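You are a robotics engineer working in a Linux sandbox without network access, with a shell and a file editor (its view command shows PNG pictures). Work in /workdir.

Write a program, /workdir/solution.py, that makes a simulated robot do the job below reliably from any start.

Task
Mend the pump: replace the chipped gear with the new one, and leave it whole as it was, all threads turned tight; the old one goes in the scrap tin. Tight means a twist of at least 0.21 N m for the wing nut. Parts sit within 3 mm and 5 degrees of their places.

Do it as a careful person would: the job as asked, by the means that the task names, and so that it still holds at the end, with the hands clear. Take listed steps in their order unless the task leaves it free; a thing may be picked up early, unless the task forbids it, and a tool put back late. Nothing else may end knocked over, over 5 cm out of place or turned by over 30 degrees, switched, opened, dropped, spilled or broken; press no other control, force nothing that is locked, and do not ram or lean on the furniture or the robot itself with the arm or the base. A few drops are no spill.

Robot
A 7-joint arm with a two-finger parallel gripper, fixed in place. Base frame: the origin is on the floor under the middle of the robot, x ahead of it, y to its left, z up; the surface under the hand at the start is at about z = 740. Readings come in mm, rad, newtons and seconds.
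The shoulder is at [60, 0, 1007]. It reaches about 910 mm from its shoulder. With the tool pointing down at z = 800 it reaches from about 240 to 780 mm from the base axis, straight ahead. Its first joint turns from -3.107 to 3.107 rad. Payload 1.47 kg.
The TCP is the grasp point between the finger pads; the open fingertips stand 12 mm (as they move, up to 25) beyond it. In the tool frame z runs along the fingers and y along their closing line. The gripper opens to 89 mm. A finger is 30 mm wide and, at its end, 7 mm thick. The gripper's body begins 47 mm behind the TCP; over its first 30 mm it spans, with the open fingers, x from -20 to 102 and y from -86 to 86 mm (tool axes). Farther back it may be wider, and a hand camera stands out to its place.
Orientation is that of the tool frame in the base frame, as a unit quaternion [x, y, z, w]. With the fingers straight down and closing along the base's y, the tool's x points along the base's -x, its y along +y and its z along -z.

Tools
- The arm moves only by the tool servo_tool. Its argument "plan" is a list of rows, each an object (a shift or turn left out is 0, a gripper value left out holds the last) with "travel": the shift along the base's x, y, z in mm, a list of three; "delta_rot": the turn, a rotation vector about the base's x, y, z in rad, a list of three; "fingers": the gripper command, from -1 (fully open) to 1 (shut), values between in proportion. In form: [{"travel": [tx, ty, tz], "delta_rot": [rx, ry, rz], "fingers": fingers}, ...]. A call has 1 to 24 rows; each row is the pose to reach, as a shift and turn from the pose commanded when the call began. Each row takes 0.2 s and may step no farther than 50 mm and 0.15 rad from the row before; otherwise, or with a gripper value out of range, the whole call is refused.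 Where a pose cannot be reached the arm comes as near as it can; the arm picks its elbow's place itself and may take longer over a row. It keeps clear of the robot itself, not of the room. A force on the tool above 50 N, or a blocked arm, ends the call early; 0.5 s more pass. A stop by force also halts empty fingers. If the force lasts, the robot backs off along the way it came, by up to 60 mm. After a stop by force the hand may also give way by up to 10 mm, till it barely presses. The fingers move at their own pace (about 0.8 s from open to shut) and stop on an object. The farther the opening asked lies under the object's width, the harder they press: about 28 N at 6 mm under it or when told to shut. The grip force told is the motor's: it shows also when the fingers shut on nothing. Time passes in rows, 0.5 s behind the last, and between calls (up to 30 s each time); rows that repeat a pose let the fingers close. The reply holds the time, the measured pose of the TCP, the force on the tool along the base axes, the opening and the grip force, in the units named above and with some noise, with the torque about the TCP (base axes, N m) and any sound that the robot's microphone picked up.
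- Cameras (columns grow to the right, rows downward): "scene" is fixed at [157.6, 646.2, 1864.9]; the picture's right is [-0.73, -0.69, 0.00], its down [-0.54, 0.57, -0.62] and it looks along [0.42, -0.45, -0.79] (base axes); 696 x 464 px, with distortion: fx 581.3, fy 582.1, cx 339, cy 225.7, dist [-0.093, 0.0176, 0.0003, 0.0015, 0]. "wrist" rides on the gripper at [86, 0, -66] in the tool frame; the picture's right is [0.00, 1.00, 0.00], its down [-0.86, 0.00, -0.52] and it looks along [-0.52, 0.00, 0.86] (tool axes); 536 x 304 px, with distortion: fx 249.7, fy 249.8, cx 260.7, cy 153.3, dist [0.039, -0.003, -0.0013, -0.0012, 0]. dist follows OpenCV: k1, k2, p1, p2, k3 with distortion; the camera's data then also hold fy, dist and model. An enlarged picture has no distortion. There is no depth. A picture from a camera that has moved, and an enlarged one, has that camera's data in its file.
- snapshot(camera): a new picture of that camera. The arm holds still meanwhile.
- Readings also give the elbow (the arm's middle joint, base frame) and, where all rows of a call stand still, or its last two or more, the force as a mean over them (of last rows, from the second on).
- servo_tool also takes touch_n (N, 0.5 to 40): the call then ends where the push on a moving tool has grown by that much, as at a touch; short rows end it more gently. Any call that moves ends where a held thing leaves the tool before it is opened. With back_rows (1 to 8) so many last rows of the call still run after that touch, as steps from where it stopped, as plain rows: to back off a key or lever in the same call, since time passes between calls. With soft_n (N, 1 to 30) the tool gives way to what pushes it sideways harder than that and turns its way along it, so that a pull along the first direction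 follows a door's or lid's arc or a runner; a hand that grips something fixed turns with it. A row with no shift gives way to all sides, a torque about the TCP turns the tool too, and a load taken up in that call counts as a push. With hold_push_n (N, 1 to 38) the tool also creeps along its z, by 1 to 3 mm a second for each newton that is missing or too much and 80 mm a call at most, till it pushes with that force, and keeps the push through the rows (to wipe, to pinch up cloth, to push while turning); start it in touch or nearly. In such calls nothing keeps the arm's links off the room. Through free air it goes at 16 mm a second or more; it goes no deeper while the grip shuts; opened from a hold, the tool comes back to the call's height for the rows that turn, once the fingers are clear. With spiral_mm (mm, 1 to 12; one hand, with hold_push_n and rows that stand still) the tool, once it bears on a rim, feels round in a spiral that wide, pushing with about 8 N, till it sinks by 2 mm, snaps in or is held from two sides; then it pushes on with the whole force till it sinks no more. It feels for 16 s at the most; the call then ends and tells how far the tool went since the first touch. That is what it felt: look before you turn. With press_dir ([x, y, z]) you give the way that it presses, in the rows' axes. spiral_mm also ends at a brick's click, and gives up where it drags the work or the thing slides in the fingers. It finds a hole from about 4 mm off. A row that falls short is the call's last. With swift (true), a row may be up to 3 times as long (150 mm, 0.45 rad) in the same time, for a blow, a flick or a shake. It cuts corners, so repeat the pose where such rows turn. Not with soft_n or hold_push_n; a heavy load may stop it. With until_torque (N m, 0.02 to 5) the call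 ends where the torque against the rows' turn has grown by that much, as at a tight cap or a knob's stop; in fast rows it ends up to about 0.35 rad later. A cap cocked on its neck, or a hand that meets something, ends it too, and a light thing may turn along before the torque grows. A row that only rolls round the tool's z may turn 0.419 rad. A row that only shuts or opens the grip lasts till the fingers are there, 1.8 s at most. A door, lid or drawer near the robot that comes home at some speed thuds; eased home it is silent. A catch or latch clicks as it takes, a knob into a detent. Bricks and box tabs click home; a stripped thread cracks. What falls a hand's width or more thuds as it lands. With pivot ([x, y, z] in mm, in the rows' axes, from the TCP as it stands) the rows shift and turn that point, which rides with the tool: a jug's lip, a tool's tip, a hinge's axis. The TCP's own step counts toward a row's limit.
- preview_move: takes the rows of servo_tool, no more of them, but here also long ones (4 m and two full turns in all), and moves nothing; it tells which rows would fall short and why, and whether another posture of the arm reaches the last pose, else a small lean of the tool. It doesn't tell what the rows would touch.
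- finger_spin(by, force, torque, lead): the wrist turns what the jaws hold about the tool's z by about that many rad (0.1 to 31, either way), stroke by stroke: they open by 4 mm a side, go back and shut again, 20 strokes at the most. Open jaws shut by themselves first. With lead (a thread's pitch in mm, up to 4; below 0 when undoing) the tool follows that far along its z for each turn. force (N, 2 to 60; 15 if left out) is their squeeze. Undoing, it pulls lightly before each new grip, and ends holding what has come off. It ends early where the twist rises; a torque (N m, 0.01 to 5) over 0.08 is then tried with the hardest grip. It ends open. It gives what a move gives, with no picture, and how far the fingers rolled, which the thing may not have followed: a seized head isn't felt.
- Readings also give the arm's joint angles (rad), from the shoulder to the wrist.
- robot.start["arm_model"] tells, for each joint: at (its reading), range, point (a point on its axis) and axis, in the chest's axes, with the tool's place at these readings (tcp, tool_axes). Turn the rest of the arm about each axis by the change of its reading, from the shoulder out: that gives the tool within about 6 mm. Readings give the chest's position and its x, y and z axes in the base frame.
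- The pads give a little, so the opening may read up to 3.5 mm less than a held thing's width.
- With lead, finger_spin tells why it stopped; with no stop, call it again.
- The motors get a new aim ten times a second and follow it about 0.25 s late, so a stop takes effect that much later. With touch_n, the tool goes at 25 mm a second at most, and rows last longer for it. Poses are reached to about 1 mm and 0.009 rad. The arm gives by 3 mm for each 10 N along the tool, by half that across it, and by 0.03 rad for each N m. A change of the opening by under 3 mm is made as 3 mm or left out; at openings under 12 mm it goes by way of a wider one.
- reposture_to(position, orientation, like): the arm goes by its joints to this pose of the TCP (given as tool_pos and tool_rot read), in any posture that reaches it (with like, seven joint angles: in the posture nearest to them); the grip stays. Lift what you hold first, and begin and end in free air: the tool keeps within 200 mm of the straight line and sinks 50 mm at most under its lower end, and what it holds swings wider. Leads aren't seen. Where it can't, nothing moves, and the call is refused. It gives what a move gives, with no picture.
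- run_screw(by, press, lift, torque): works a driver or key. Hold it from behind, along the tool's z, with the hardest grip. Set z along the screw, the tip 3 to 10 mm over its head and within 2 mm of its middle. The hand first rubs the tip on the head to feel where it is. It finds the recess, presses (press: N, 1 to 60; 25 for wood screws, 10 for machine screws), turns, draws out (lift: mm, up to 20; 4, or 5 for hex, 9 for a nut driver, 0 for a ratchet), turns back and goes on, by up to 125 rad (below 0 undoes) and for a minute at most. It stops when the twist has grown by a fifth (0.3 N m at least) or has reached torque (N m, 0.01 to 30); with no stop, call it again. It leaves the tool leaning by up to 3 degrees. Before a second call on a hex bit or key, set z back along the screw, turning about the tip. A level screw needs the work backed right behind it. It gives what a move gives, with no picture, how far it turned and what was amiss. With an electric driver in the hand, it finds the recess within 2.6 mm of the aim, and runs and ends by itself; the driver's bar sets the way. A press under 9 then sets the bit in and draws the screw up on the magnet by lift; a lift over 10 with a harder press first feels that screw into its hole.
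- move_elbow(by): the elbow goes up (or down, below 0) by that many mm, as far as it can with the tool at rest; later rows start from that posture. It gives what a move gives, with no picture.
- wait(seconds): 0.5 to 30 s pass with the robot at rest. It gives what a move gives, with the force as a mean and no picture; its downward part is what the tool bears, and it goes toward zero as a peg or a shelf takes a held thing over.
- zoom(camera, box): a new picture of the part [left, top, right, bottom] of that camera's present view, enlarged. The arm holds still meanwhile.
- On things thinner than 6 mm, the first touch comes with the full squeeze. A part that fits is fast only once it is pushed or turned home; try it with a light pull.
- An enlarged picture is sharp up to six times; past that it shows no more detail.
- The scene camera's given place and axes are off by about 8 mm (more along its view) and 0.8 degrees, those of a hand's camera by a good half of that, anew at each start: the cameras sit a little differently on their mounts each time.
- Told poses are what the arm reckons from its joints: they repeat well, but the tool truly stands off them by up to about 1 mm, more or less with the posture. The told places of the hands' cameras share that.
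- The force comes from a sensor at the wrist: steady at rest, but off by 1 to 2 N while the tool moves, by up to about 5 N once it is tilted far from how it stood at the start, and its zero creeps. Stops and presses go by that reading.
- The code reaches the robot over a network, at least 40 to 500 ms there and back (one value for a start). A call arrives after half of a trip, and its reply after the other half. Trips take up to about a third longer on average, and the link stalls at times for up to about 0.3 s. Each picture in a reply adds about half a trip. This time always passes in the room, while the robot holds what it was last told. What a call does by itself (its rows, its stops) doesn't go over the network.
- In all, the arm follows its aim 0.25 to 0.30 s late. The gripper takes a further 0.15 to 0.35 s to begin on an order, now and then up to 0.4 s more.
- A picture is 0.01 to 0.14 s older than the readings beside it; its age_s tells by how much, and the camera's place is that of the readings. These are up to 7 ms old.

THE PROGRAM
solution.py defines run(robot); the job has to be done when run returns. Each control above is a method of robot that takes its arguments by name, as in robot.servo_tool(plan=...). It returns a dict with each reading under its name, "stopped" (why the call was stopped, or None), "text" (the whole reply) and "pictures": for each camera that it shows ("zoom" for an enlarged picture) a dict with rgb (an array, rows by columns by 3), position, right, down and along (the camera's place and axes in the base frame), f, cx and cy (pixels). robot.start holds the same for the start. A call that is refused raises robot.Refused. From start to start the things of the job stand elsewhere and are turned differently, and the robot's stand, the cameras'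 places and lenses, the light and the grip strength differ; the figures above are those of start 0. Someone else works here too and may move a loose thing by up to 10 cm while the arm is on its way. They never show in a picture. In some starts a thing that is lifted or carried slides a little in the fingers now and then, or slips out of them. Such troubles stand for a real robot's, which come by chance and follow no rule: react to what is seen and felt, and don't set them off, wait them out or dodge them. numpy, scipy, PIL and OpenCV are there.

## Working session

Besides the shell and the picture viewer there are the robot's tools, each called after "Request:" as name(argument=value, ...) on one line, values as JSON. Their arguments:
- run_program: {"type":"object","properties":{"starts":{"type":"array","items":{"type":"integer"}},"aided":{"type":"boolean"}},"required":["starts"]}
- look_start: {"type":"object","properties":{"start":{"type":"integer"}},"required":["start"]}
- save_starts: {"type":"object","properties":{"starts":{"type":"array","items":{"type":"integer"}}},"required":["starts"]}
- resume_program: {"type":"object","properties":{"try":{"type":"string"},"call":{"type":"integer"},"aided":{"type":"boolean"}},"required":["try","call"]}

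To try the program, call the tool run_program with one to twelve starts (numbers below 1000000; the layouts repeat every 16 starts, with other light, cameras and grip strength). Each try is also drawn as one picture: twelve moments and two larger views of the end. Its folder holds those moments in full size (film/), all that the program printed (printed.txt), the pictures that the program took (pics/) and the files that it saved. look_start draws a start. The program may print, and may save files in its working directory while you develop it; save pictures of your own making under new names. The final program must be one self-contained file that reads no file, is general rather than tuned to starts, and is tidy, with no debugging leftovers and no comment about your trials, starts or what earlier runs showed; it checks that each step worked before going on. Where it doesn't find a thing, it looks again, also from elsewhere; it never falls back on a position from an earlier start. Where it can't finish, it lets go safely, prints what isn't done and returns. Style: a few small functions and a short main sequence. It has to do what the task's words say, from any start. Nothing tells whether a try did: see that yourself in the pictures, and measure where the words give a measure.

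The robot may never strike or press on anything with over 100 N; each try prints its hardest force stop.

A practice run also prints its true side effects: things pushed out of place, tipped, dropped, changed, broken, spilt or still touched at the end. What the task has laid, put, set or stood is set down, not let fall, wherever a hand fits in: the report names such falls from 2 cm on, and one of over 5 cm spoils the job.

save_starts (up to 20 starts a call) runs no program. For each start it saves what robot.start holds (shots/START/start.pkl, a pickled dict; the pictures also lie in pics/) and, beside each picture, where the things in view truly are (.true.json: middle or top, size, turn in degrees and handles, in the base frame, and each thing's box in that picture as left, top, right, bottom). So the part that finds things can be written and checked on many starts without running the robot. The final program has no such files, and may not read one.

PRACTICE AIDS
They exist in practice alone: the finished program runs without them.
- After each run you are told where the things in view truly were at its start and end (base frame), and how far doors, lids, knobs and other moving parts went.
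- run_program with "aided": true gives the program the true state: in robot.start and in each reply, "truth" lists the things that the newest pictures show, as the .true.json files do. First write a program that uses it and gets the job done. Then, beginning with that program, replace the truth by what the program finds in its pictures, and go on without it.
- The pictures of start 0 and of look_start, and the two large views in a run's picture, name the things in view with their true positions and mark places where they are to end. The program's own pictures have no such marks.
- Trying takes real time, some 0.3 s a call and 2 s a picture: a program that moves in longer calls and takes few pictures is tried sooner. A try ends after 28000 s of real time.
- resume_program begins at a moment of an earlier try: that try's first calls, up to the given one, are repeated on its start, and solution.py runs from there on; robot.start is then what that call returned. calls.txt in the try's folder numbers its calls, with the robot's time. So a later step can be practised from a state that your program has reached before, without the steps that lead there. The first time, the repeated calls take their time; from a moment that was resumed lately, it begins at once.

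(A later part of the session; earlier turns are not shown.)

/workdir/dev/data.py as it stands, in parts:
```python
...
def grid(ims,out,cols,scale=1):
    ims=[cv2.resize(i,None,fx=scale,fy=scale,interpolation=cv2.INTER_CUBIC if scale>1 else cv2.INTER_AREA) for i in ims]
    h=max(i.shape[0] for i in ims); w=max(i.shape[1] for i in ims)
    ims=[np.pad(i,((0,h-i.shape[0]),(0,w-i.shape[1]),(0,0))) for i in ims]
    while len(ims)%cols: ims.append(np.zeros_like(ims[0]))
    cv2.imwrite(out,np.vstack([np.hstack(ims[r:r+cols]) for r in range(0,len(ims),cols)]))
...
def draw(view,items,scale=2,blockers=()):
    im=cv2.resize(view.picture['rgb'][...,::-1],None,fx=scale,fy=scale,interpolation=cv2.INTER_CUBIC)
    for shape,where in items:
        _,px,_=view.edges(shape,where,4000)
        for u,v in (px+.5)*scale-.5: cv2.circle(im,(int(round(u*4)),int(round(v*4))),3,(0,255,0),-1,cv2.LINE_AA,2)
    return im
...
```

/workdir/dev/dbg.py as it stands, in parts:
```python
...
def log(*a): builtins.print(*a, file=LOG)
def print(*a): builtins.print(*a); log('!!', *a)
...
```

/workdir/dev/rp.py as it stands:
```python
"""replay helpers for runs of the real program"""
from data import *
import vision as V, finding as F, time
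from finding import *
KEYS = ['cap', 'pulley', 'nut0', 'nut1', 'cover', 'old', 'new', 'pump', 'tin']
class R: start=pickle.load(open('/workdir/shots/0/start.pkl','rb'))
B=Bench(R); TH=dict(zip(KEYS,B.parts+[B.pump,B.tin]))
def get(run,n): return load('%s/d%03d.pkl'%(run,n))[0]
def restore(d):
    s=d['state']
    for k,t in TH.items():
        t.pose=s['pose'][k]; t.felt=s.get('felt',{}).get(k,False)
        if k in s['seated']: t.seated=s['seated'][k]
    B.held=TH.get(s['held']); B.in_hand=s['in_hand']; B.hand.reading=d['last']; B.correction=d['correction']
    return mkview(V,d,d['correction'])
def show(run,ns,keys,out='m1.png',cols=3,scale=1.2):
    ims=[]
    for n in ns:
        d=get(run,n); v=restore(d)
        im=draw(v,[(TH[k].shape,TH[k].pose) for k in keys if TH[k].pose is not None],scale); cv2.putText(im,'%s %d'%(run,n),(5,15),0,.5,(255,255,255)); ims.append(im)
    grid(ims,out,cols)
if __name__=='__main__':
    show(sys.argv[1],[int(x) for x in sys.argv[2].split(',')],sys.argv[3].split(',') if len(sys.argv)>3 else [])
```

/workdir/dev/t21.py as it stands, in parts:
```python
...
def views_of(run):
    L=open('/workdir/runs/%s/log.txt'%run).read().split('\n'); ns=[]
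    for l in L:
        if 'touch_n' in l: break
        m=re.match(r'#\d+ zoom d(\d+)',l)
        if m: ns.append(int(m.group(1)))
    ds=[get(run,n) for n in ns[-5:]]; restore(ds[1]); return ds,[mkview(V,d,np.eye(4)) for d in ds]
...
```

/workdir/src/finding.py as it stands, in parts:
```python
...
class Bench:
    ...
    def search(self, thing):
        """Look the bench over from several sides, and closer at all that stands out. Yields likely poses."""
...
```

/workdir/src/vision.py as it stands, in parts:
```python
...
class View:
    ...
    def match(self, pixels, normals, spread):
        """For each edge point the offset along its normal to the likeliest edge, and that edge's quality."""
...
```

Request:
run_program(starts=[104,105,106,107,108,109], aided=true)

```text
start 104: the program ran to its end; ended at 1829 s after 828 calls; force stops 0; side effects: gp worn was dropped, not set down; picture: runs/025_start104/film.png
truly, at the start (base frame, mm): new gear middle [539.0, 5.0, 774.0], turned 38.0 degrees; pump cover middle [635.0, 280.0, 804.0], turned -90.0 degrees; belt pulley middle [635.0, 298.0, 828.0], turned -90.0 degrees; wing nut middle [635.0, 332.0, 813.0], turned -90.0 degrees; wing nut middle [635.0, 228.0, 813.0], turned -90.0 degrees; yellow shaft cap middle [635.0, 298.0, 851.0], turned -90.0 degrees; tin top [740.0, 30.0, 756.0], turned -90.0 degrees; pump body middle [635.0, 280.0, 784.0], turned -90.0 degrees
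truly, at the end (base frame, mm): drive gear middle [635.0, 299.0, 809.0], turned -90.0 degrees; new gear middle [539.0, 5.0, 774.0], turned 38.0 degrees; pump cover middle [410.0, 136.0, 750.0], turned -90.0 degrees; belt pulley middle [749.0, 352.0, 769.0], turned -69.0 degrees; wing nut middle [504.0, 343.0, 746.0], turned 40.0 degrees; wing nut middle [551.0, 125.0, 761.0], turned 91.0 degrees; yellow shaft cap middle [461.0, 284.0, 748.0], turned -120.0 degrees; chipped gear middle [639.0, 259.0, 796.0], turned -103.0 degrees; tin top [740.0, 30.0, 756.0], turned -90.0 degrees; pump body middle [635.0, 281.0, 784.0], turned -90.0 degrees; pump parts board middle [675.0, 280.0, 751.0], turned -90.0 degrees; scrap tin middle [740.0, 30.0, 767.0], turned -90.0 degrees; gear pump leaflet middle [943.0, 262.0, 873.0], turned -90.0 degrees
Setback: the hand can't get there with the pulley.
Setback: the hand can't get there with the pulley.
Setback: the hand can't get there with the pulley.
Setback: the hand can't get there with the pulley.
Setback: the hand can't get there with the pulley.
Setback: the hand can't get there with the pulley.
Setback: the hand can't get there with the pulley.
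FAILED pulley 3
Setback: something is in the way at the wing nut.
Setback: something is in the way at the wing nut.
Setback: something is in the way at the wing nut.
Setback: something is in the way at the wing nut.
Setback: something is in the way at the wing nut.
Setback: something is in the way at the wing nut.
Setback: something is in the way at the wing nut.
FAILED wing nut 1
Setback: something is in the way at the chipped gear.
Setback: something is in the way at the chipped gear.
Setback: something is in the way at the chipped gear.
Setback: something is in the way at the chipped gear.
Setback: something is in the way at the chipped gear.
Setback: something is in the way at the chipped gear.
Setback: something is in the way at the chipped gear.
FAILED chipped gear 3

start 105: the program ran to its end; ended at 2229 s after 1438 calls; force stops 0; side effects: gp worn was dropped, not set down; picture: runs/025_start105/film.png
truly, at the start (base frame, mm): new gear middle [511.0, -129.0, 774.0], turned -90.0 degrees; pump cover middle [585.0, 130.0, 804.0], turned -90.0 degrees; belt pulley middle [585.0, 148.0, 828.0], turned -90.0 degrees; wing nut middle [585.0, 182.0, 813.0], turned -90.0 degrees; wing nut middle [585.0, 78.0, 813.0], turned -90.0 degrees; yellow shaft cap middle [585.0, 148.0, 851.0], turned -90.0 degrees; tin top [690.0, -120.0, 756.0], turned -90.0 degrees; pump body middle [585.0, 130.0, 784.0], turned -90.0 degrees; pump parts board middle [625.0, 130.0, 751.0], turned -90.0 degrees
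truly, at the end (base frame, mm): drive gear middle [584.0, 148.0, 809.0], turned -90.0 degrees; new gear middle [511.0, -129.0, 774.0], turned -90.0 degrees; pump cover middle [290.0, 254.0, 750.0], turned -90.0 degrees; belt pulley middle [400.0, 136.0, 754.0], turned 5.0 degrees; wing nut middle [429.0, 264.0, 749.0], turned 91.0 degrees; yellow shaft cap middle [548.0, 325.0, 760.0], turned 104.0 degrees; chipped gear middle [586.0, 111.0, 797.0], turned 76.0 degrees; tin top [690.0, -120.0, 756.0], turned -90.0 degrees; pump body middle [585.0, 130.0, 784.0], turned -90.0 degrees; pump parts board middle [625.0, 130.0, 751.0], turned -90.0 degrees; scrap tin middle [690.0, -120.0, 767.0], turned -90.0 degrees; gear pump leaflet middle [895.0, 130.0, 873.0], turned -90.0 degrees
Setback: the shaft cap has moved.
Setback: the pulley has moved.
Setback: something is in the way at the pulley.
Setback: the fingers missed the wing nut.
Setback: the fingers missed the wing nut.
Setback: the fingers missed the wing nut.
Setback: the chipped gear isn't to be seen.
Setback: the chipped gear isn't to be seen.
Setback: the chipped gear isn't to be seen.
Setback: the chipped gear isn't to be seen.
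Setback: the chipped gear isn't to be seen.
Setback: the chipped gear isn't to be seen.
Setback: the chipped gear isn't to be seen.
FAILED chipped gear 1

start 106: the program ran to its end; ended at 3346 s after 2302 calls; force stops 0; side effects: gp worn on the floor; picture: runs/025_start106/film.png
truly, at the start (base frame, mm): new gear middle [550.0, -71.0, 774.0], turned -21.0 degrees; pump cover middle [585.0, 180.0, 804.0], turned -90.0 degrees; belt pulley middle [585.0, 198.0, 828.0], turned -90.0 degrees; wing nut middle [585.0, 232.0, 813.0], turned -90.0 degrees; wing nut middle [585.0, 128.0, 813.0], turned -90.0 degrees; yellow shaft cap middle [585.0, 198.0, 851.0], turned -90.0 degrees; tin top [690.0, -70.0, 756.0], turned -90.0 degrees
truly, at the end (base frame, mm): drive gear middle [568.0, 200.0, 809.0], turned -78.0 degrees; new gear middle [550.0, -71.0, 774.0], turned -21.0 degrees; pump cover middle [524.0, 393.0, 762.0], turned -83.0 degrees; belt pulley middle [786.0, 210.0, 764.0], turned -18.0 degrees; wing nut middle [541.0, 390.0, 768.0], turned 138.0 degrees; wing nut middle [638.0, 233.0, 762.0], turned 70.0 degrees; yellow shaft cap middle [648.0, 221.0, 760.0], turned 110.0 degrees; tin top [690.0, -70.0, 756.0], turned -90.0 degrees; pump body middle [571.0, 182.0, 784.0], turned -82.0 degrees; pump parts board middle [625.0, 180.0, 751.0], turned -90.0 degrees; scrap tin middle [690.0, -70.0, 767.0], turned -90.0 degrees; gear pump leaflet middle [904.0, 181.0, 873.0], turned -90.0 degrees
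Setback: something is in the way at the shaft cap.
Setback: something is in the way at the shaft cap.
Setback: something is in the way at the shaft cap.
Setback: something is in the way at the shaft cap.
Setback: something is in the way at the shaft cap.
Setback: something is in the way at the shaft cap.
Setback: something is in the way at the shaft cap.
FAILED shaft cap 2
Setback: something is in the way at the pulley.
Setback: the hand can't get there with the pulley.
Setback: the hand can't get there with the pulley.
Setback: the hand can't get there with the pulley.
Setback: the hand can't get there with the pulley.
Setback: the hand can't get there with the pulley.
Setback: the hand can't get there with the pulley.
FAILED pulley 2
Setback: the wing nut isn't to be seen.
Setback: the hand can't get there with the wing nut.
Setback: the wing nut isn't to be seen.
Setback: the hand can't get there with the wing nut.
Setback: the wing nut isn't to be seen.
Setback: the hand can't get there with the wing nut.
Setback: the wing nut isn't to be seen.
Setback: the hand can't get there with the wing nut.
FAILED wing nut 3
Setback: the wing nut isn't to be seen.
Setback: the wing nut has moved.
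Setback: something is in the way at the wing nut.
Setback: something is in the way at the wing nut.
Setback: something is in the way at the wing nut.
Setback: something is in the way at the wing nut.
Setback: the fingers missed the wing nut.
Setback: the chipped gear isn't to be seen.
Setback: the chipped gear isn't to be seen.
Setback: the chipped gear isn't to be seen.
Setback: the chipped gear isn't to be seen.
Setback: the chipped gear isn't to be seen.
Setback: the chipped gear isn't to be seen.
Setback: the chipped gear isn't to be seen.
Setback: the chipped gear isn't to be seen.
FAILED chipped gear 3

start 107: the program ran to its end; ended at 2287 s after 1258 calls; force stops 0; side effects: none; picture: runs/025_start107/film.png
truly, at the start (base frame, mm): new gear middle [516.0, 150.0, 774.0], turned -112.0 degrees; pump cover middle [585.0, 280.0, 804.0], turned -90.0 degrees; belt pulley middle [585.0, 298.0, 828.0], turned -90.0 degrees; wing nut middle [585.0, 332.0, 813.0], turned -90.0 degrees; wing nut middle [585.0, 228.0, 813.0], turned -90.0 degrees; yellow shaft cap middle [585.0, 298.0, 851.0], turned -90.0 degrees; tin top [575.0, -1.0, 756.0], turned -1.0 degrees; scrap tin middle [575.0, -1.0, 767.0], turned -1.0 degrees; pump body middle [585.0, 280.0, 784.0], turned -90.0 degrees; pump parts board middle [625.0, 280.0, 751.0], turned -90.0 degrees
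truly, at the end (base frame, mm): drive gear middle [585.0, 298.0, 809.0], turned -90.0 degrees; new gear middle [516.0, 150.0, 774.0], turned -112.0 degrees; pump cover middle [363.0, 130.0, 750.0], turned -90.0 degrees; belt pulley middle [413.0, 291.0, 754.0], turned 71.0 degrees; wing nut middle [545.0, 379.0, 758.0], turned -18.0 degrees; wing nut middle [684.0, 131.0, 761.0], turned 89.0 degrees; yellow shaft cap middle [523.0, 441.0, 760.0], turned -119.0 degrees; chipped gear middle [586.0, 264.0, 800.0], turned -148.0 degrees; tin top [575.0, 0.0, 756.0], turned -1.0 degrees; pump body middle [585.0, 281.0, 784.0], turned -90.0 degrees; pump parts board middle [625.0, 281.0, 751.0], turned -90.0 degrees; scrap tin middle [575.0, 0.0, 767.0], turned -1.0 degrees; gear pump leaflet middle [898.0, 274.0, 873.0], turned -89.0 degrees
Setback: the pulley slipped out of the fingers.
Setback: the pulley slipped out of the fingers.
Setback: the wing nut doesn't stand up.
Setback: the wing nut doesn't stand up.
Setback: the wing nut slipped out of the fingers.
Setback: the fingers missed the wing nut.
Setback: the wing nut doesn't stand up.
Setback: the fingers missed the wing nut.
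Setback: the fingers missed the wing nut.
Setback: the fingers missed the wing nut.
Setback: something is in the way at the wing nut.
Setback: something is in the way at the wing nut.
Setback: something is in the way at the wing nut.
Setback: something is in the way at the wing nut.
Setback: something is in the way at the wing nut.
FAILED wing nut 2
Setback: the chipped gear slipped out of the fingers.
Setback: the chipped gear isn't to be seen.
Setback: the chipped gear isn't to be seen.
Setback: the arm stopped: out of reach.
Setback: the arm stopped: out of reach.
Setback: the arm stopped: out of reach.
Setback: the arm stopped: out of reach.
Setback: the arm stopped: out of reach.
FAILED chipped gear 1

start 108: the program ran to its end; ended at 1889 s after 999 calls; force stops 0; side effects: gp worn was dropped, not set down; picture: runs/025_start108/film.png
truly, at the start (base frame, mm): new gear middle [590.0, 76.0, 774.0], turned -158.0 degrees; pump cover middle [635.0, 330.0, 804.0], turned -90.0 degrees; belt pulley middle [635.0, 348.0, 828.0], turned -90.0 degrees; wing nut middle [635.0, 382.0, 813.0], turned -90.0 degrees; wing nut middle [635.0, 278.0, 813.0], turned -90.0 degrees; yellow shaft cap middle [635.0, 348.0, 851.0], turned -90.0 degrees; tin top [740.0, 80.0, 756.0], turned -90.0 degrees
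truly, at the end (base frame, mm): drive gear middle [635.0, 348.0, 809.0], turned -90.0 degrees; new gear middle [590.0, 76.0, 774.0], turned -158.0 degrees; pump cover middle [406.0, 117.0, 750.0], turned -90.0 degrees; belt pulley middle [464.0, 365.0, 754.0], turned 0.0 degrees; wing nut middle [546.0, 164.0, 758.0], turned -173.0 degrees; wing nut middle [485.0, 246.0, 749.0], turned 90.0 degrees; yellow shaft cap middle [795.0, 370.0, 763.0], turned -13.0 degrees; chipped gear middle [642.0, 311.0, 797.0], turned -101.0 degrees; tin top [740.0, 80.0, 756.0], turned -90.0 degrees; pump body middle [635.0, 330.0, 784.0], turned -90.0 degrees; pump parts board middle [675.0, 330.0, 751.0], turned -90.0 degrees; scrap tin middle [740.0, 80.0, 767.0], turned -90.0 degrees; gear pump leaflet middle [945.0, 330.0, 873.0], turned -90.0 degrees
Setback: the hand can't get there with the shaft cap.
Setback: the shaft cap isn't to be seen.
Setback: the hand can't get there with the shaft cap.
Setback: the hand can't get there with the shaft cap.
Setback: the hand can't get there with the shaft cap.
Setback: the shaft cap isn't to be seen.
Setback: the hand can't get there with the shaft cap.
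FAILED shaft cap 1
Setback: something is in the way at the wing nut.
Setback: something is in the way at the wing nut.
Setback: something is in the way at the wing nut.
Setback: something is in the way at the wing nut.
Setback: something is in the way at the wing nut.
Setback: something is in the way at the wing nut.
Setback: something is in the way at the wing nut.
FAILED wing nut 1
Setback: the arm stopped: out of reach.
Setback: something is in the way at the chipped gear.
Setback: something is in the way at the chipped gear.
Setback: something is in the way at the chipped gear.
Setback: something is in the way at the chipped gear.
Setback: the chipped gear has moved.
Setback: the arm stopped: out of reach.
FAILED chipped gear 2

start 109: the program ran to its end; ended at 1339 s after 731 calls; force stops 0; side effects: gp worn was dropped, not set down; picture: runs/025_start109/film.png
truly, at the start (base frame, mm): new gear middle [658.0, -43.0, 774.0], turned -100.0 degrees; pump cover middle [735.0, 130.0, 804.0], turned -90.0 degrees; belt pulley middle [735.0, 148.0, 828.0], turned -90.0 degrees; wing nut middle [735.0, 182.0, 813.0], turned -90.0 degrees; wing nut middle [735.0, 78.0, 813.0], turned -90.0 degrees; yellow shaft cap middle [735.0, 148.0, 851.0], turned -90.0 degrees; tin top [840.0, -120.0, 756.0], turned -90.0 degrees
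truly, at the end (base frame, mm): drive gear middle [735.0, 149.0, 809.0], turned -91.0 degrees; new gear middle [658.0, -43.0, 774.0], turned -100.0 degrees; pump cover middle [559.0, 283.0, 750.0], turned -90.0 degrees; belt pulley middle [815.0, 157.0, 769.0], turned -50.0 degrees; wing nut middle [781.0, 182.0, 770.0], turned -149.0 degrees; wing nut middle [559.0, 133.0, 749.0], turned -90.0 degrees; yellow shaft cap middle [879.0, 334.0, 763.0], turned -102.0 degrees; chipped gear middle [740.0, 110.0, 796.0], turned 65.0 degrees; tin top [840.0, -120.0, 756.0], turned -90.0 degrees; pump body middle [735.0, 131.0, 784.0], turned -90.0 degrees; pump parts board middle [775.0, 130.0, 751.0], turned -90.0 degrees; scrap tin middle [840.0, -120.0, 767.0], turned -90.0 degrees; gear pump leaflet middle [1049.0, 65.0, 873.0], turned -90.0 degrees
Setback: the hand can't get there with the shaft cap.
Setback: the shaft cap isn't to be seen.
Setback: the hand can't get there with the shaft cap.
Setback: the hand can't get there with the shaft cap.
Setback: the hand can't get there with the shaft cap.
Setback: the shaft cap isn't to be seen.
Setback: the hand can't get there with the shaft cap.
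FAILED shaft cap 1
Setback: the hand can't get there with the pulley.
Setback: the hand can't get there with the pulley.
Setback: the hand can't get there with the pulley.
Setback: the hand can't get there with the pulley.
Setback: the hand can't get there with the pulley.
Setback: the hand can't get there with the pulley.
Setback: the hand can't get there with the pulley.
FAILED pulley 2
Setback: the hand can't get there with the wing nut.
Setback: the hand can't get there with the wing nut.
Setback: the hand can't get there with the wing nut.
Setback: the hand can't get there with the wing nut.
Setback: the hand can't get there with the wing nut.
Setback: the hand can't get there with the wing nut.
Setback: the hand can't get there with the wing nut.
FAILED wing nut 1
Setback: something is in the way at the chipped gear.
Setback: the chipped gear has moved.
Setback: something is in the way at the chipped gear.
Setback: something is in the way at the chipped gear.
Setback: something is in the way at the chipped gear.
Setback: the chipped gear has moved.
Setback: something is in the way at the chipped gear.
FAILED chipped gear 1
```

```bash
cd /workdir; export PYTHONDONTWRITEBYTECODE=1; cat > dev/t22.py <<'EOF'
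"""pictures just before each FAILED"""
from rp import *
import re, glob
KEY={'shaft cap':'cap','pulley':'pulley','wing nut':'nut0','chipped gear':'old','cover':'cover','new gear':'new'}
ims=[]
for f in sorted(glob.glob('/workdir/runs/%s_*/log.txt'%sys.argv[1])):
    run=f.split('/')[-2]; L=open(f).read().split('\n'); z=None; ref=None; stop=''
    for i,l in enumerate(L):
        m=re.match(r'#\d+ zoom d(\d+)',l)
        if m: z=int(m.group(1))
        if 'REFINE' in l and 'pump at' not in l: ref=(z,l)
        if 'touch_n' in l: stop=l
        m=re.match(r'!! FAILED (.*) \d',l)
        if m and re.search(sys.argv[2],m.group(1)):
            n=ref[0]; d=get(run,n); v=restore(d); th=TH[KEY[m.group(1)]]
            im=draw(v,[(th.shape,th.pose)] if th.pose is not None and len(sys.argv)>3 else [],1.0); cv2.putText(im,'%s %s'%(run[-3:],m.group(1)),(5,15),0,.5,(255,255,255)); ims.append(im[:,80:456])
            print(run[-3:],i,ref[1].strip()[:120],'\n     ',re.sub('T: [^;]*;|F: [^;]*;|gf: [^;]*;| j .*','',stop)[:150])
grid(ims,'m1.png',3)
EOF
cd dev; python t22.py 025 'nut|gear'
```

```text
104 853 REFINE1 0.11 wing nut at [499.1 349.9 748. ] yaw -119.8 tilt 93.7 | err [-4.9  6.9  2. ] yaw 40.0 tilt 90 
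      #497  {'touch_n': 5} 1055.1; p: [507.1, 342.4, 776.3];   gap: 44.9;  stopped in row 6: touch; online yaw -230 lean 1
104 1395 REFINE1 0.44 chipped gear at [633.7 263.7 796.3] yaw 54.1 tilt 100.7 | err [-5.3  4.7  0.3] yaw -103.0 tilt 80 
      #824  {'touch_n': 5} 1817.0; p: [640.1, 251.0, 826.2];   gap: 56.8;  stopped in row 7: touch; online yaw -215 lean 18
105 2477 REFINE1 0.12 chipped gear at [794.2  47.2 763.9] yaw -11.0 tilt 103.5 
      #766  {'touch_n': 12} 1375.3; p: [583.1, 112.0, 857.1];   gap: 10.1; gf: 27.5 yaw -270 lean 0
106 1899 REFINE1 0.21 wing nut at [857.8 318.  752.4] yaw -4.0 tilt 0.0 | err [213.8  83.  -14.6] yaw 105.0 tilt 114 
      #654  {'touch_n': 12} 1096.5; p: [531.8, 352.3, 797.7];   gap: 3.2; gf: 25.6 yaw -91 lean 0
106 4205 REFINE1 0.09 chipped gear at [569.7 192.  796.7] yaw 30.1 tilt 0.0 
      #1633  {'touch_n': 12} 2545.7; p: [414.2, 228.5, 797.9];   gap: 10.0; gf: 27.8 yaw -265 lean 27
107 1336 REFINE1 0.15 wing nut at [542.5 370.9 757.9] yaw -35.3 tilt 88.2 | err [-2.5 -8.1 -0.1] yaw -18.0 tilt 90 
      #843  {'touch_n': 5} 1618.8; p: [546.6, 380.8, 786.5];   gap: 44.4;  stopped in row 6: touch; online yaw -109 lean 0
107 2056 REFINE1 0.02 chipped gear at [794.  188.2 762.2] yaw 3.8 tilt 94.2 
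      #971  {'touch_n': 12} 1888.2; p: [585.0, 263.4, 857.0];   gap: 10.0; gf: 27.8 yaw -57 lean 0
108 1192 REFINE2 0.53 wing nut at [544.8 164.  756.7] yaw 6.9 tilt 119.0 | err [-1.2 -0.  -1.3] yaw -173.0 tilt 119 
      #699  {'touch_n': 5} 1251.8; p: [545.6, 158.6, 784.7];   gap: 45.1;  stopped in row 6: touch; online yaw -262 lean 0
108 1677 REFINE1 0.27 chipped gear at [634.1 309.1 795.7] yaw 106.3 tilt 99.2 | err [-7.9 -1.9 -1.3] yaw -101.0 tilt 82 
      #979  {'touch_n': 5} 1832.7; p: [646.2, 299.6, 826.6];   gap: 56.9;  stopped in row 6: touch; online yaw -165 lean 23
109 974 REFINE1 0.53 wing nut at [780.1 183.1 768.6] yaw -144.6 tilt 118.7 | err [-0.9  1.1 -1.4] yaw -149.0 tilt 121 
      #453  {'touch_n': 12} 740.5; p: [734.6, 183.0, 865.1];   gap: 3.1; gf: 25.4 yaw -65 lean 0
109 1288 REFINE1 0.28 chipped gear at [733.2 115.  795. ] yaw 57.9 tilt 99.4 | err [-6.8  5.  -1. ] yaw 65.0 tilt 80 
      #728  {'touch_n': 5} 1332.0; p: [739.4, 100.7, 834.7];   gap: 57.1;  stopped in row 5: touch; online yaw -30 lean 18
```

View /workdir/dev/m1.png

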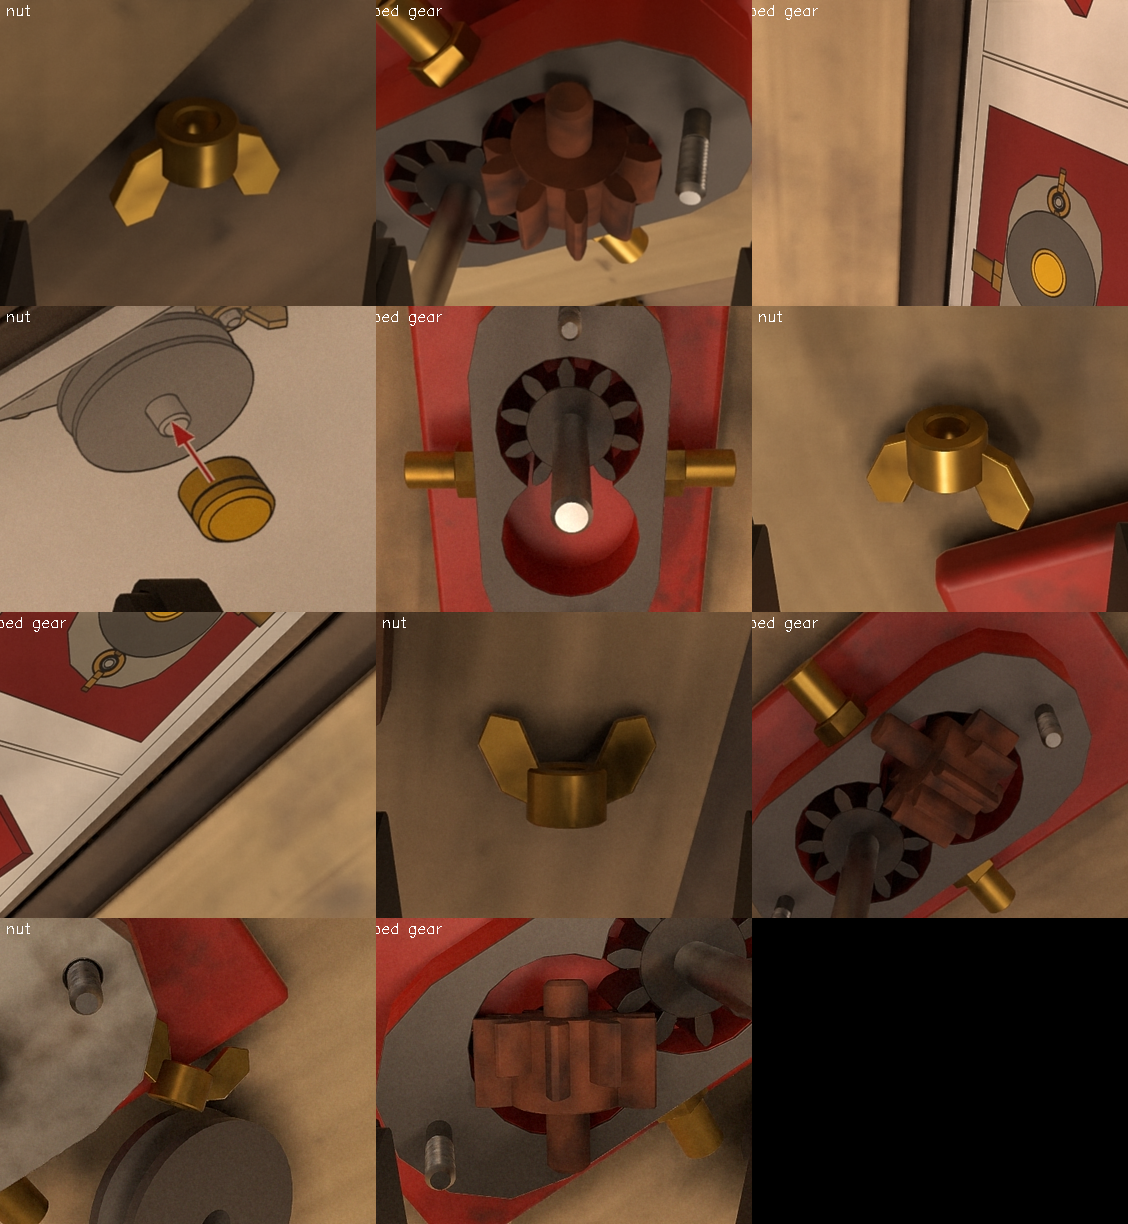

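```bash
cd /workdir; grep -n -B3 "arm stopped: out" runs/025_start107/log.txt | sed 's/T: [^;]*;//; s/F: [^;]*;//' | cut -c1-260 | head -8; grep -n -B2 "arm stopped: out" runs/025_start108/log.txt | sed 's/T: [^;]*;//; s/F: [^;]*;//' | cut -c1-260 | head -4; grep -n "PUMP\|=====" runs/025_start106/log.txt | cut -c1-90 | uniq -f3 | head -24; echo; awk '/===== again wing nut 1/{p=1} /===== again wing nut 2/{p=0} p' runs/025_start107/log.txt | grep -E "REFINE2|INHAND|!!|SPOT" | cut -c1-150 | head -40
```

```text
2045-#1246 zoom d524
2046-    RECOG 0.06 chipped gear [584. 321. 761.] [(0.17, 90), (0.16, 30), (0.13, 29), (0.12, 134)] 0.9s 
2047-#1247   2257.1; p: [446.5, 425.1, 1007.2];   gap: 88.8; gf: 0.0; out of reach, approached as far as the arm can: row 11 (row 11: joint 1 at its end (1 is at the shoulder); short by 6.0 mm and 0.017 rad) yaw 27 lean 0 j 3.1 -0.9 -1.6 1.4 -0.9 1.6 -2.3
2048:!! Setback: the arm stopped: out of reach.
2049-#1248   2258.5; p: [447.2, 424.6, 1013.0];   gap: 88.8; gf: 0.1; out of reach, approached as far as the arm can: row 3 (row 3: joint 1 at its end (1 is at the shoulder); short by 15.0 mm and 0.0 rad) yaw 26 lean 0 j 3.1 -0.9 -1.6 1.4 -0.9 1.6 -2.3
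2050:!! Setback: the arm stopped: out of reach.
2051-#1249   2259.7; p: [447.9, 423.4, 1018.0];   gap: 88.8; gf: 0.1; out of reach, approached as far as the arm can: row 3 (row 3: joint 1 at its end (1 is at the shoulder); short by 15.0 mm and 0.0 rad) yaw 26 lean 0 j 3.1 -0.9 -1.6 1.4 -0.9 1.6 -2.3
2052:!! Setback: the arm stopped: out of reach.
1559-#933   1717.1; p: [650.0, 269.0, 883.0];   gap: 56.4; gf: 0.0 yaw -162 lean 27 j 0.2 1.0 0.2 0.8 0.2 1.6 -0.0
1560-#934   1718.1; p: [661.7, 287.4, 857.7];   gap: 56.4; gf: 0.0; out of reach, approached as far as the arm can: row 2 (row 2: the arm is stretched; short by 9.0 mm and 0.0 rad) yaw -162 lean 27 j 0.3 1.3 0.2 0.3 0.2 1.7 0.0
1561:!! Setback: the arm stopped: out of reach.
--
2:===== calibrate
35:    PUMP pump at [584.3 182.  782.7] yaw 90.2 tilt 0.0 | err [-0.7  2.  -1.3] yaw -90.0
36:===== survey
80:===== again shaft cap 0
86:    PUMP pump at [583.8 181.9 782.7] yaw 89.9 tilt 0.0 | err [-1.2  1.9 -1.3] yaw -90.0
105:===== again shaft cap 1
166:    PUMP pump at [583.7 181.9 782.7] yaw 89.9 tilt 0.0 | err [-1.3  1.9 -1.3] yaw -90.
188:===== again shaft cap 2
256:    PUMP pump at [584.  182.  782.7] yaw 89.9 tilt 0.0 | err [-1.   2.  -1.3] yaw -90.
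277:    PUMP pump at [583.5 182.5 782.7] yaw 90.0 tilt 0.0 | err [-1.5  2.5 -1.3] yaw -90.
296:    PUMP pump at [583.8 181.6 782.7] yaw 90.2 tilt 0.0 | err [-1.2  1.6 -1.3] yaw -90.
317:    PUMP pump at [584.3 182.  782.7] yaw 90.2 tilt 0.0 | err [-0.7  2.  -1.3] yaw -90.
338:    PUMP pump at [583.7 182.  782.7] yaw 89.9 tilt 0.0 | err [-1.3  2.  -1.3] yaw -90.
359:    PUMP pump at [583.5 182.6 782.7] yaw 90.1 tilt 0.0 | err [-1.5  2.6 -1.3] yaw -90.
379:    PUMP pump at [583.8 181.5 782.7] yaw 90.2 tilt 0.0 | err [-1.2  1.5 -1.3] yaw -90.
400:===== again pulley 0
405:    PUMP pump at [583.9 182.  782.7] yaw 89.8 tilt 0.0 | err [-1.1  2.  -1.3] yaw -90.
424:===== again pulley 1
486:    PUMP pump at [583.8 182.1 782.7] yaw 90.0 tilt 0.0 | err [-1.2  2.1 -1.3] yaw -90.
559:===== again pulley 2
590:    PUMP pump at [583.8 182.2 782.7] yaw 89.8 tilt 0.0 | err [-1.2  2.2 -1.3] yaw -90.
610:    PUMP pump at [583.2 182.9 782.7] yaw 90.1 tilt 0.0 | err [-1.8  2.9 -1.3] yaw -90.
620:    PUMP pump at [583.8 181.8 782.7] yaw 90.2 tilt 0.0 | err [-1.2  1.8 -1.3] yaw -90.
631:    PUMP pump at [584.  182.2 782.7] yaw 90.0 tilt 0.0 | err [-1.   2.2 -1.3] yaw -90.

    REFINE2 0.58 wing nut at [500.7 298.1 756.8] yaw -95.0 tilt 119.0 | err [-0.3  0.1 -1.2] yaw 83.0 tilt 119
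    INHAND [-18.6   0.3  15.2] pitch 117.8 wing nut at [501.5 298.5 789.9] yaw -97.5 tilt 117.8 | err [ 0.5  0.5 -1.1] yaw 83.0 tilt 118
    SPOT [682. 130. 747.] 0.0s
    REFINE2 0.39 wing nut at [681.4 138.2 756.2] yaw -169.8 tilt 119.0 | err [-0.6  0.2 -1.8] yaw 5.0 tilt 119
    INHAND [-17.2   0.5  15.3] pitch 118.8 wing nut at [681.2 137.7 788. ] yaw -172.9 tilt 118.9 | err [-0.8 -0.3 -1. ] yaw 5.0 tilt 118
    SPOT [682. 130. 747.] 0.0s
    REFINE2 0.44 wing nut at [682.2 136.6 757.7] yaw -178.5 tilt 119.7 | err [ 0.2  0.6 -0.3] yaw -1.0 tilt 119
    INHAND [-13.7   0.1  15.9] pitch 118.6 wing nut at [681.3 135.4 789.4] yaw -178.5 tilt 118.5 | err [-0.7 -0.6 -1.6] yaw -1.0 tilt 118
    SPOT [682. 130. 747.] 0.0s
    REFINE2 0.48 wing nut at [682.1 139.3 758.5] yaw -177.7 tilt 120.0 | err [0.1 1.3 0.5] yaw 0.0 tilt 119
    INHAND [-17.4  -0.   15.7] pitch 117.5 wing nut at [681.9 137.2 789.5] yaw -179.1 tilt 117.5 | err [-0.1  0.2 -1.5] yaw 0.0 tilt 116
    SPOT [682. 130. 747.] 0.0s
!! Setback: the wing nut doesn't stand up.
    REFINE2 0.54 wing nut at [684.7 125.6 757.3] yaw 30.7 tilt 119.3 | err [-0.3  0.6 -0.7] yaw -147.0 tilt 119
    INHAND [-18.3  -0.   15.6] pitch 116.7 wing nut at [684.3 126.3 789.7] yaw 32.1 tilt 116.9 | err [-0.7  0.3 -0.3] yaw -148.0 tilt 114
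    SPOT [662. 130. 747.] 0.0s
    REFINE2 0.57 wing nut at [663.6 139.4 757.6] yaw 178.2 tilt 119.4 | err [-0.4  0.4 -0.4] yaw -5.0 tilt 119
    INHAND [-17.9  -0.2  16.9] pitch 117.8 wing nut at [663.9 139.7 790.4] yaw 176.9 tilt 117.9 | err [-0.1  0.7 -1.6] yaw -5.0 tilt 117
    SPOT [662. 130. 747.] 0.0s
    REFINE2 0.56 wing nut at [662.6 135.9 756.9] yaw -175.5 tilt 119.6 | err [-0.4  0.9 -1.1] yaw 0.0 tilt 119
    INHAND [-14.3   0.3  16.5] pitch 117.1 wing nut at [663.2 135.4 789.5] yaw 179.9 tilt 117.1 | err [-0.8 -0.6 -1.5] yaw 1.0 tilt 116
    SPOT [662. 130. 747.] 0.0s
    REFINE2 0.55 wing nut at [666.3 126.4 756.8] yaw 31.5 tilt 119.3 | err [-0.7  0.4 -1.2] yaw -146.0 tilt 119
    INHAND [-14.3  -1.1  14. ] pitch 117.8 wing nut at [665.2 127.2 790. ] yaw 32.3 tilt 117.9 | err [-1.8  1.2 -1. ] yaw -146.0 tilt 117
    SPOT [662. 130. 747.] 0.0s
!! Setback: the wing nut doesn't stand up.
    REFINE2 0.53 wing nut at [672.7 134.6 756.8] yaw 120.0 tilt 119.3 | err [-0.3  0.6 -1.2] yaw -57.0 tilt 119
    INHAND [-17.7  -0.2  16.3] pitch 117.4 wing nut at [672.4 134.1 789.7] yaw 121.0 tilt 117.4 | err [-0.6  0.1 -1.3] yaw -58.0 tilt 116
    SPOT [632. 120. 747.] 0.0s
    REFINE2 0.59 wing nut at [632.  128.3 757.8] yaw 178.3 tilt 119.4 | err [-1.   1.3 -0.2] yaw -3.0 tilt 119
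    INHAND [-13.6   0.4  16.7] pitch 117.5 wing nut at [631.7 127.9 789.7] yaw 176.2 tilt 117.6 | err [-0.3  0.9 -0.3] yaw -3.0 tilt 116
    SPOT [632. 120. 747.] 0.0s
    REFINE2 0.59 wing nut at [631.  127.  757.6] yaw 179.9 tilt 119.7 | err [-1.   1.  -0.4] yaw -1.0 tilt 119
    INHAND [-18.7   0.4  16.4] pitch 118.5 wing nut at [631.2 126.2 790.8] yaw 179.1 tilt 118.5 | err [-0.8  0.2 -1.2] yaw -1.0 tilt 118
    SPOT [632. 120. 747.] 0.0s
    REFINE2 0.59 wing nut at [631.5 127.9 756.6] yaw 178.5 tilt 118.7 | err [-0.5  0.9 -1.4] yaw -1.0 tilt 119
    INHAND [ 5.6  0.2 15. ] pitch -118.3 wing nut at [631.1 127.8 788.8] yaw 178.4 tilt 118.1 | err [-0.9  0.8 -1.2] yaw -1.0 tilt 119
    SPOT [632. 120. 747.] 0.0s
!! Setback: the wing nut slipped out of the fingers.
    REFINE2 0.55 wing nut at [634.9 117.7 758.1] yaw 160.9 tilt 89.9 | err [-1.1  0.7  0.1] yaw -39.0 tilt 90
```

```bash
cd /workdir; awk '/===== again wing nut 1/{p=1} /===== again wing nut 2/{p=0} p' runs/025_start107/log.txt | grep -E "'touch_n': 3" | sed 's/T: [^;]*;//; s/F: [^;]*;//; s/gf.*online//' | cut -c1-150 | head -12; echo; for f in runs/01[6-9]*/log.txt runs/02[0-5]*/log.txt; do awk -v f=$f '/INHAND.*wing nut/{match($0,/pitch -?[0-9.]*/); p=substr($0,RSTART+6,RLENGTH-6)+0; on=(p>30||p<-30)} /touch_n.: 3}/{if(on){match($0,/lean [0-9]*/); l=substr($0,RSTART+5,RLENGTH-5); w=1; on=0}} /REFINE2.*wing nut/{if(w){print int(p/10+.5)*10, l, $NF; w=0}}' $f; done | sort -n | uniq -c | awk '{printf "%sx(in %s lean %s -> %s)  ", $1,$2,$3,$4}'
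```

```text
#442  {'touch_n': 3} 807.0; p: [682.0, 122.6, 780.1];   gap: 30.0;  yaw -88 lean 49 j -0.4 1.0 0.5 1.5 0.5 1.0 -2.0
#457  {'touch_n': 3} 832.1; p: [681.4, 120.7, 779.7];   gap: 30.0;  yaw -91 lean 50 j -0.5 1.0 0.6 1.5 0.5 0.9 -2.0
#472  {'touch_n': 3} 858.1; p: [681.6, 117.4, 778.8];   gap: 30.0;  yaw -90 lean 50 j -0.5 1.0 0.6 1.5 0.5 0.9 -2.0
#488  {'touch_n': 3} 888.4; p: [678.8, 135.4, 781.4];   gap: 30.0;  yaw -238 lean 43 j 0.8 0.8 -0.5 1.6 -0.6 0.8 1.9
#508  {'touch_n': 3} 930.3; p: [662.7, 120.1, 780.4];   gap: 30.0;  yaw -92 lean 54 j -0.5 0.9 0.5 1.6 0.6 0.9 -2.1
#523  {'touch_n': 3} 957.2; p: [662.6, 117.4, 781.2];   gap: 30.0;  yaw -89 lean 55 j -0.5 1.0 0.6 1.6 0.6 1.0 -2.1
#539  {'touch_n': 3} 989.1; p: [659.9, 136.9, 780.4];   gap: 30.0;  yaw -236 lean 37 j 0.7 0.7 -0.4 1.7 -0.6 0.7 1.9
#554  {'touch_n': 3} 1021.9; p: [654.2, 124.1, 778.8];   gap: 30.0;  yaw -151 lean 49 j -0.7 1.0 1.1 2.2 0.5 -0.6 -1.4
#575  {'touch_n': 3} 1070.4; p: [632.3, 109.1, 780.3];   gap: 30.0;  yaw -91 lean 54 j -0.7 1.0 0.8 1.7 0.4 0.8 -2.0
#590  {'touch_n': 3} 1096.8; p: [631.4, 107.5, 780.2];   gap: 30.0;  yaw -88 lean 49 j -0.7 0.9 0.8 1.7 0.3 0.8 -2.0
#605  {'touch_n': 3} 1123.6; p: [631.6, 108.9, 781.8];   gap: 30.0;  yaw -90 lean 56 j -0.8 1.0 0.8 1.7 0.4 0.9 -2.0
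#621  {'touch_n': 3} 1155.7; p: [630.8, 118.5, 790.9];   gap: 0.0; gf: 22.4; stopped in row 1: the held thing left the tool; the commanded pose is now

1x(in -110 lean 2 -> 90)  1x(in 40 lean 38 -> 0)  1x(in 110 lean 51 -> 119)  1x(in 120 lean 26 -> 90)  1x(in 120 lean 37 -> 119)  1x(in 120 lean 38 -> 119)  1x(in 120 lean 43 -> 119)  3x(in 120 lean 49 -> 119)  2x(in 120 lean 50 -> 119)  1x(in 120 lean 52 -> 119)  2x(in 120 lean 54 -> 119)  2x(in 120 lean 55 -> 119)  1x(in 120 lean 56 -> 119)  1x(in 120 lean 71 -> 0)  1x(in 120 lean 71 -> 119)  1x(in 150 lean 68 -> 0)  2x(in 150 lean 71 -> 0)  1x(in 150 lean 71 -> 46)  
```

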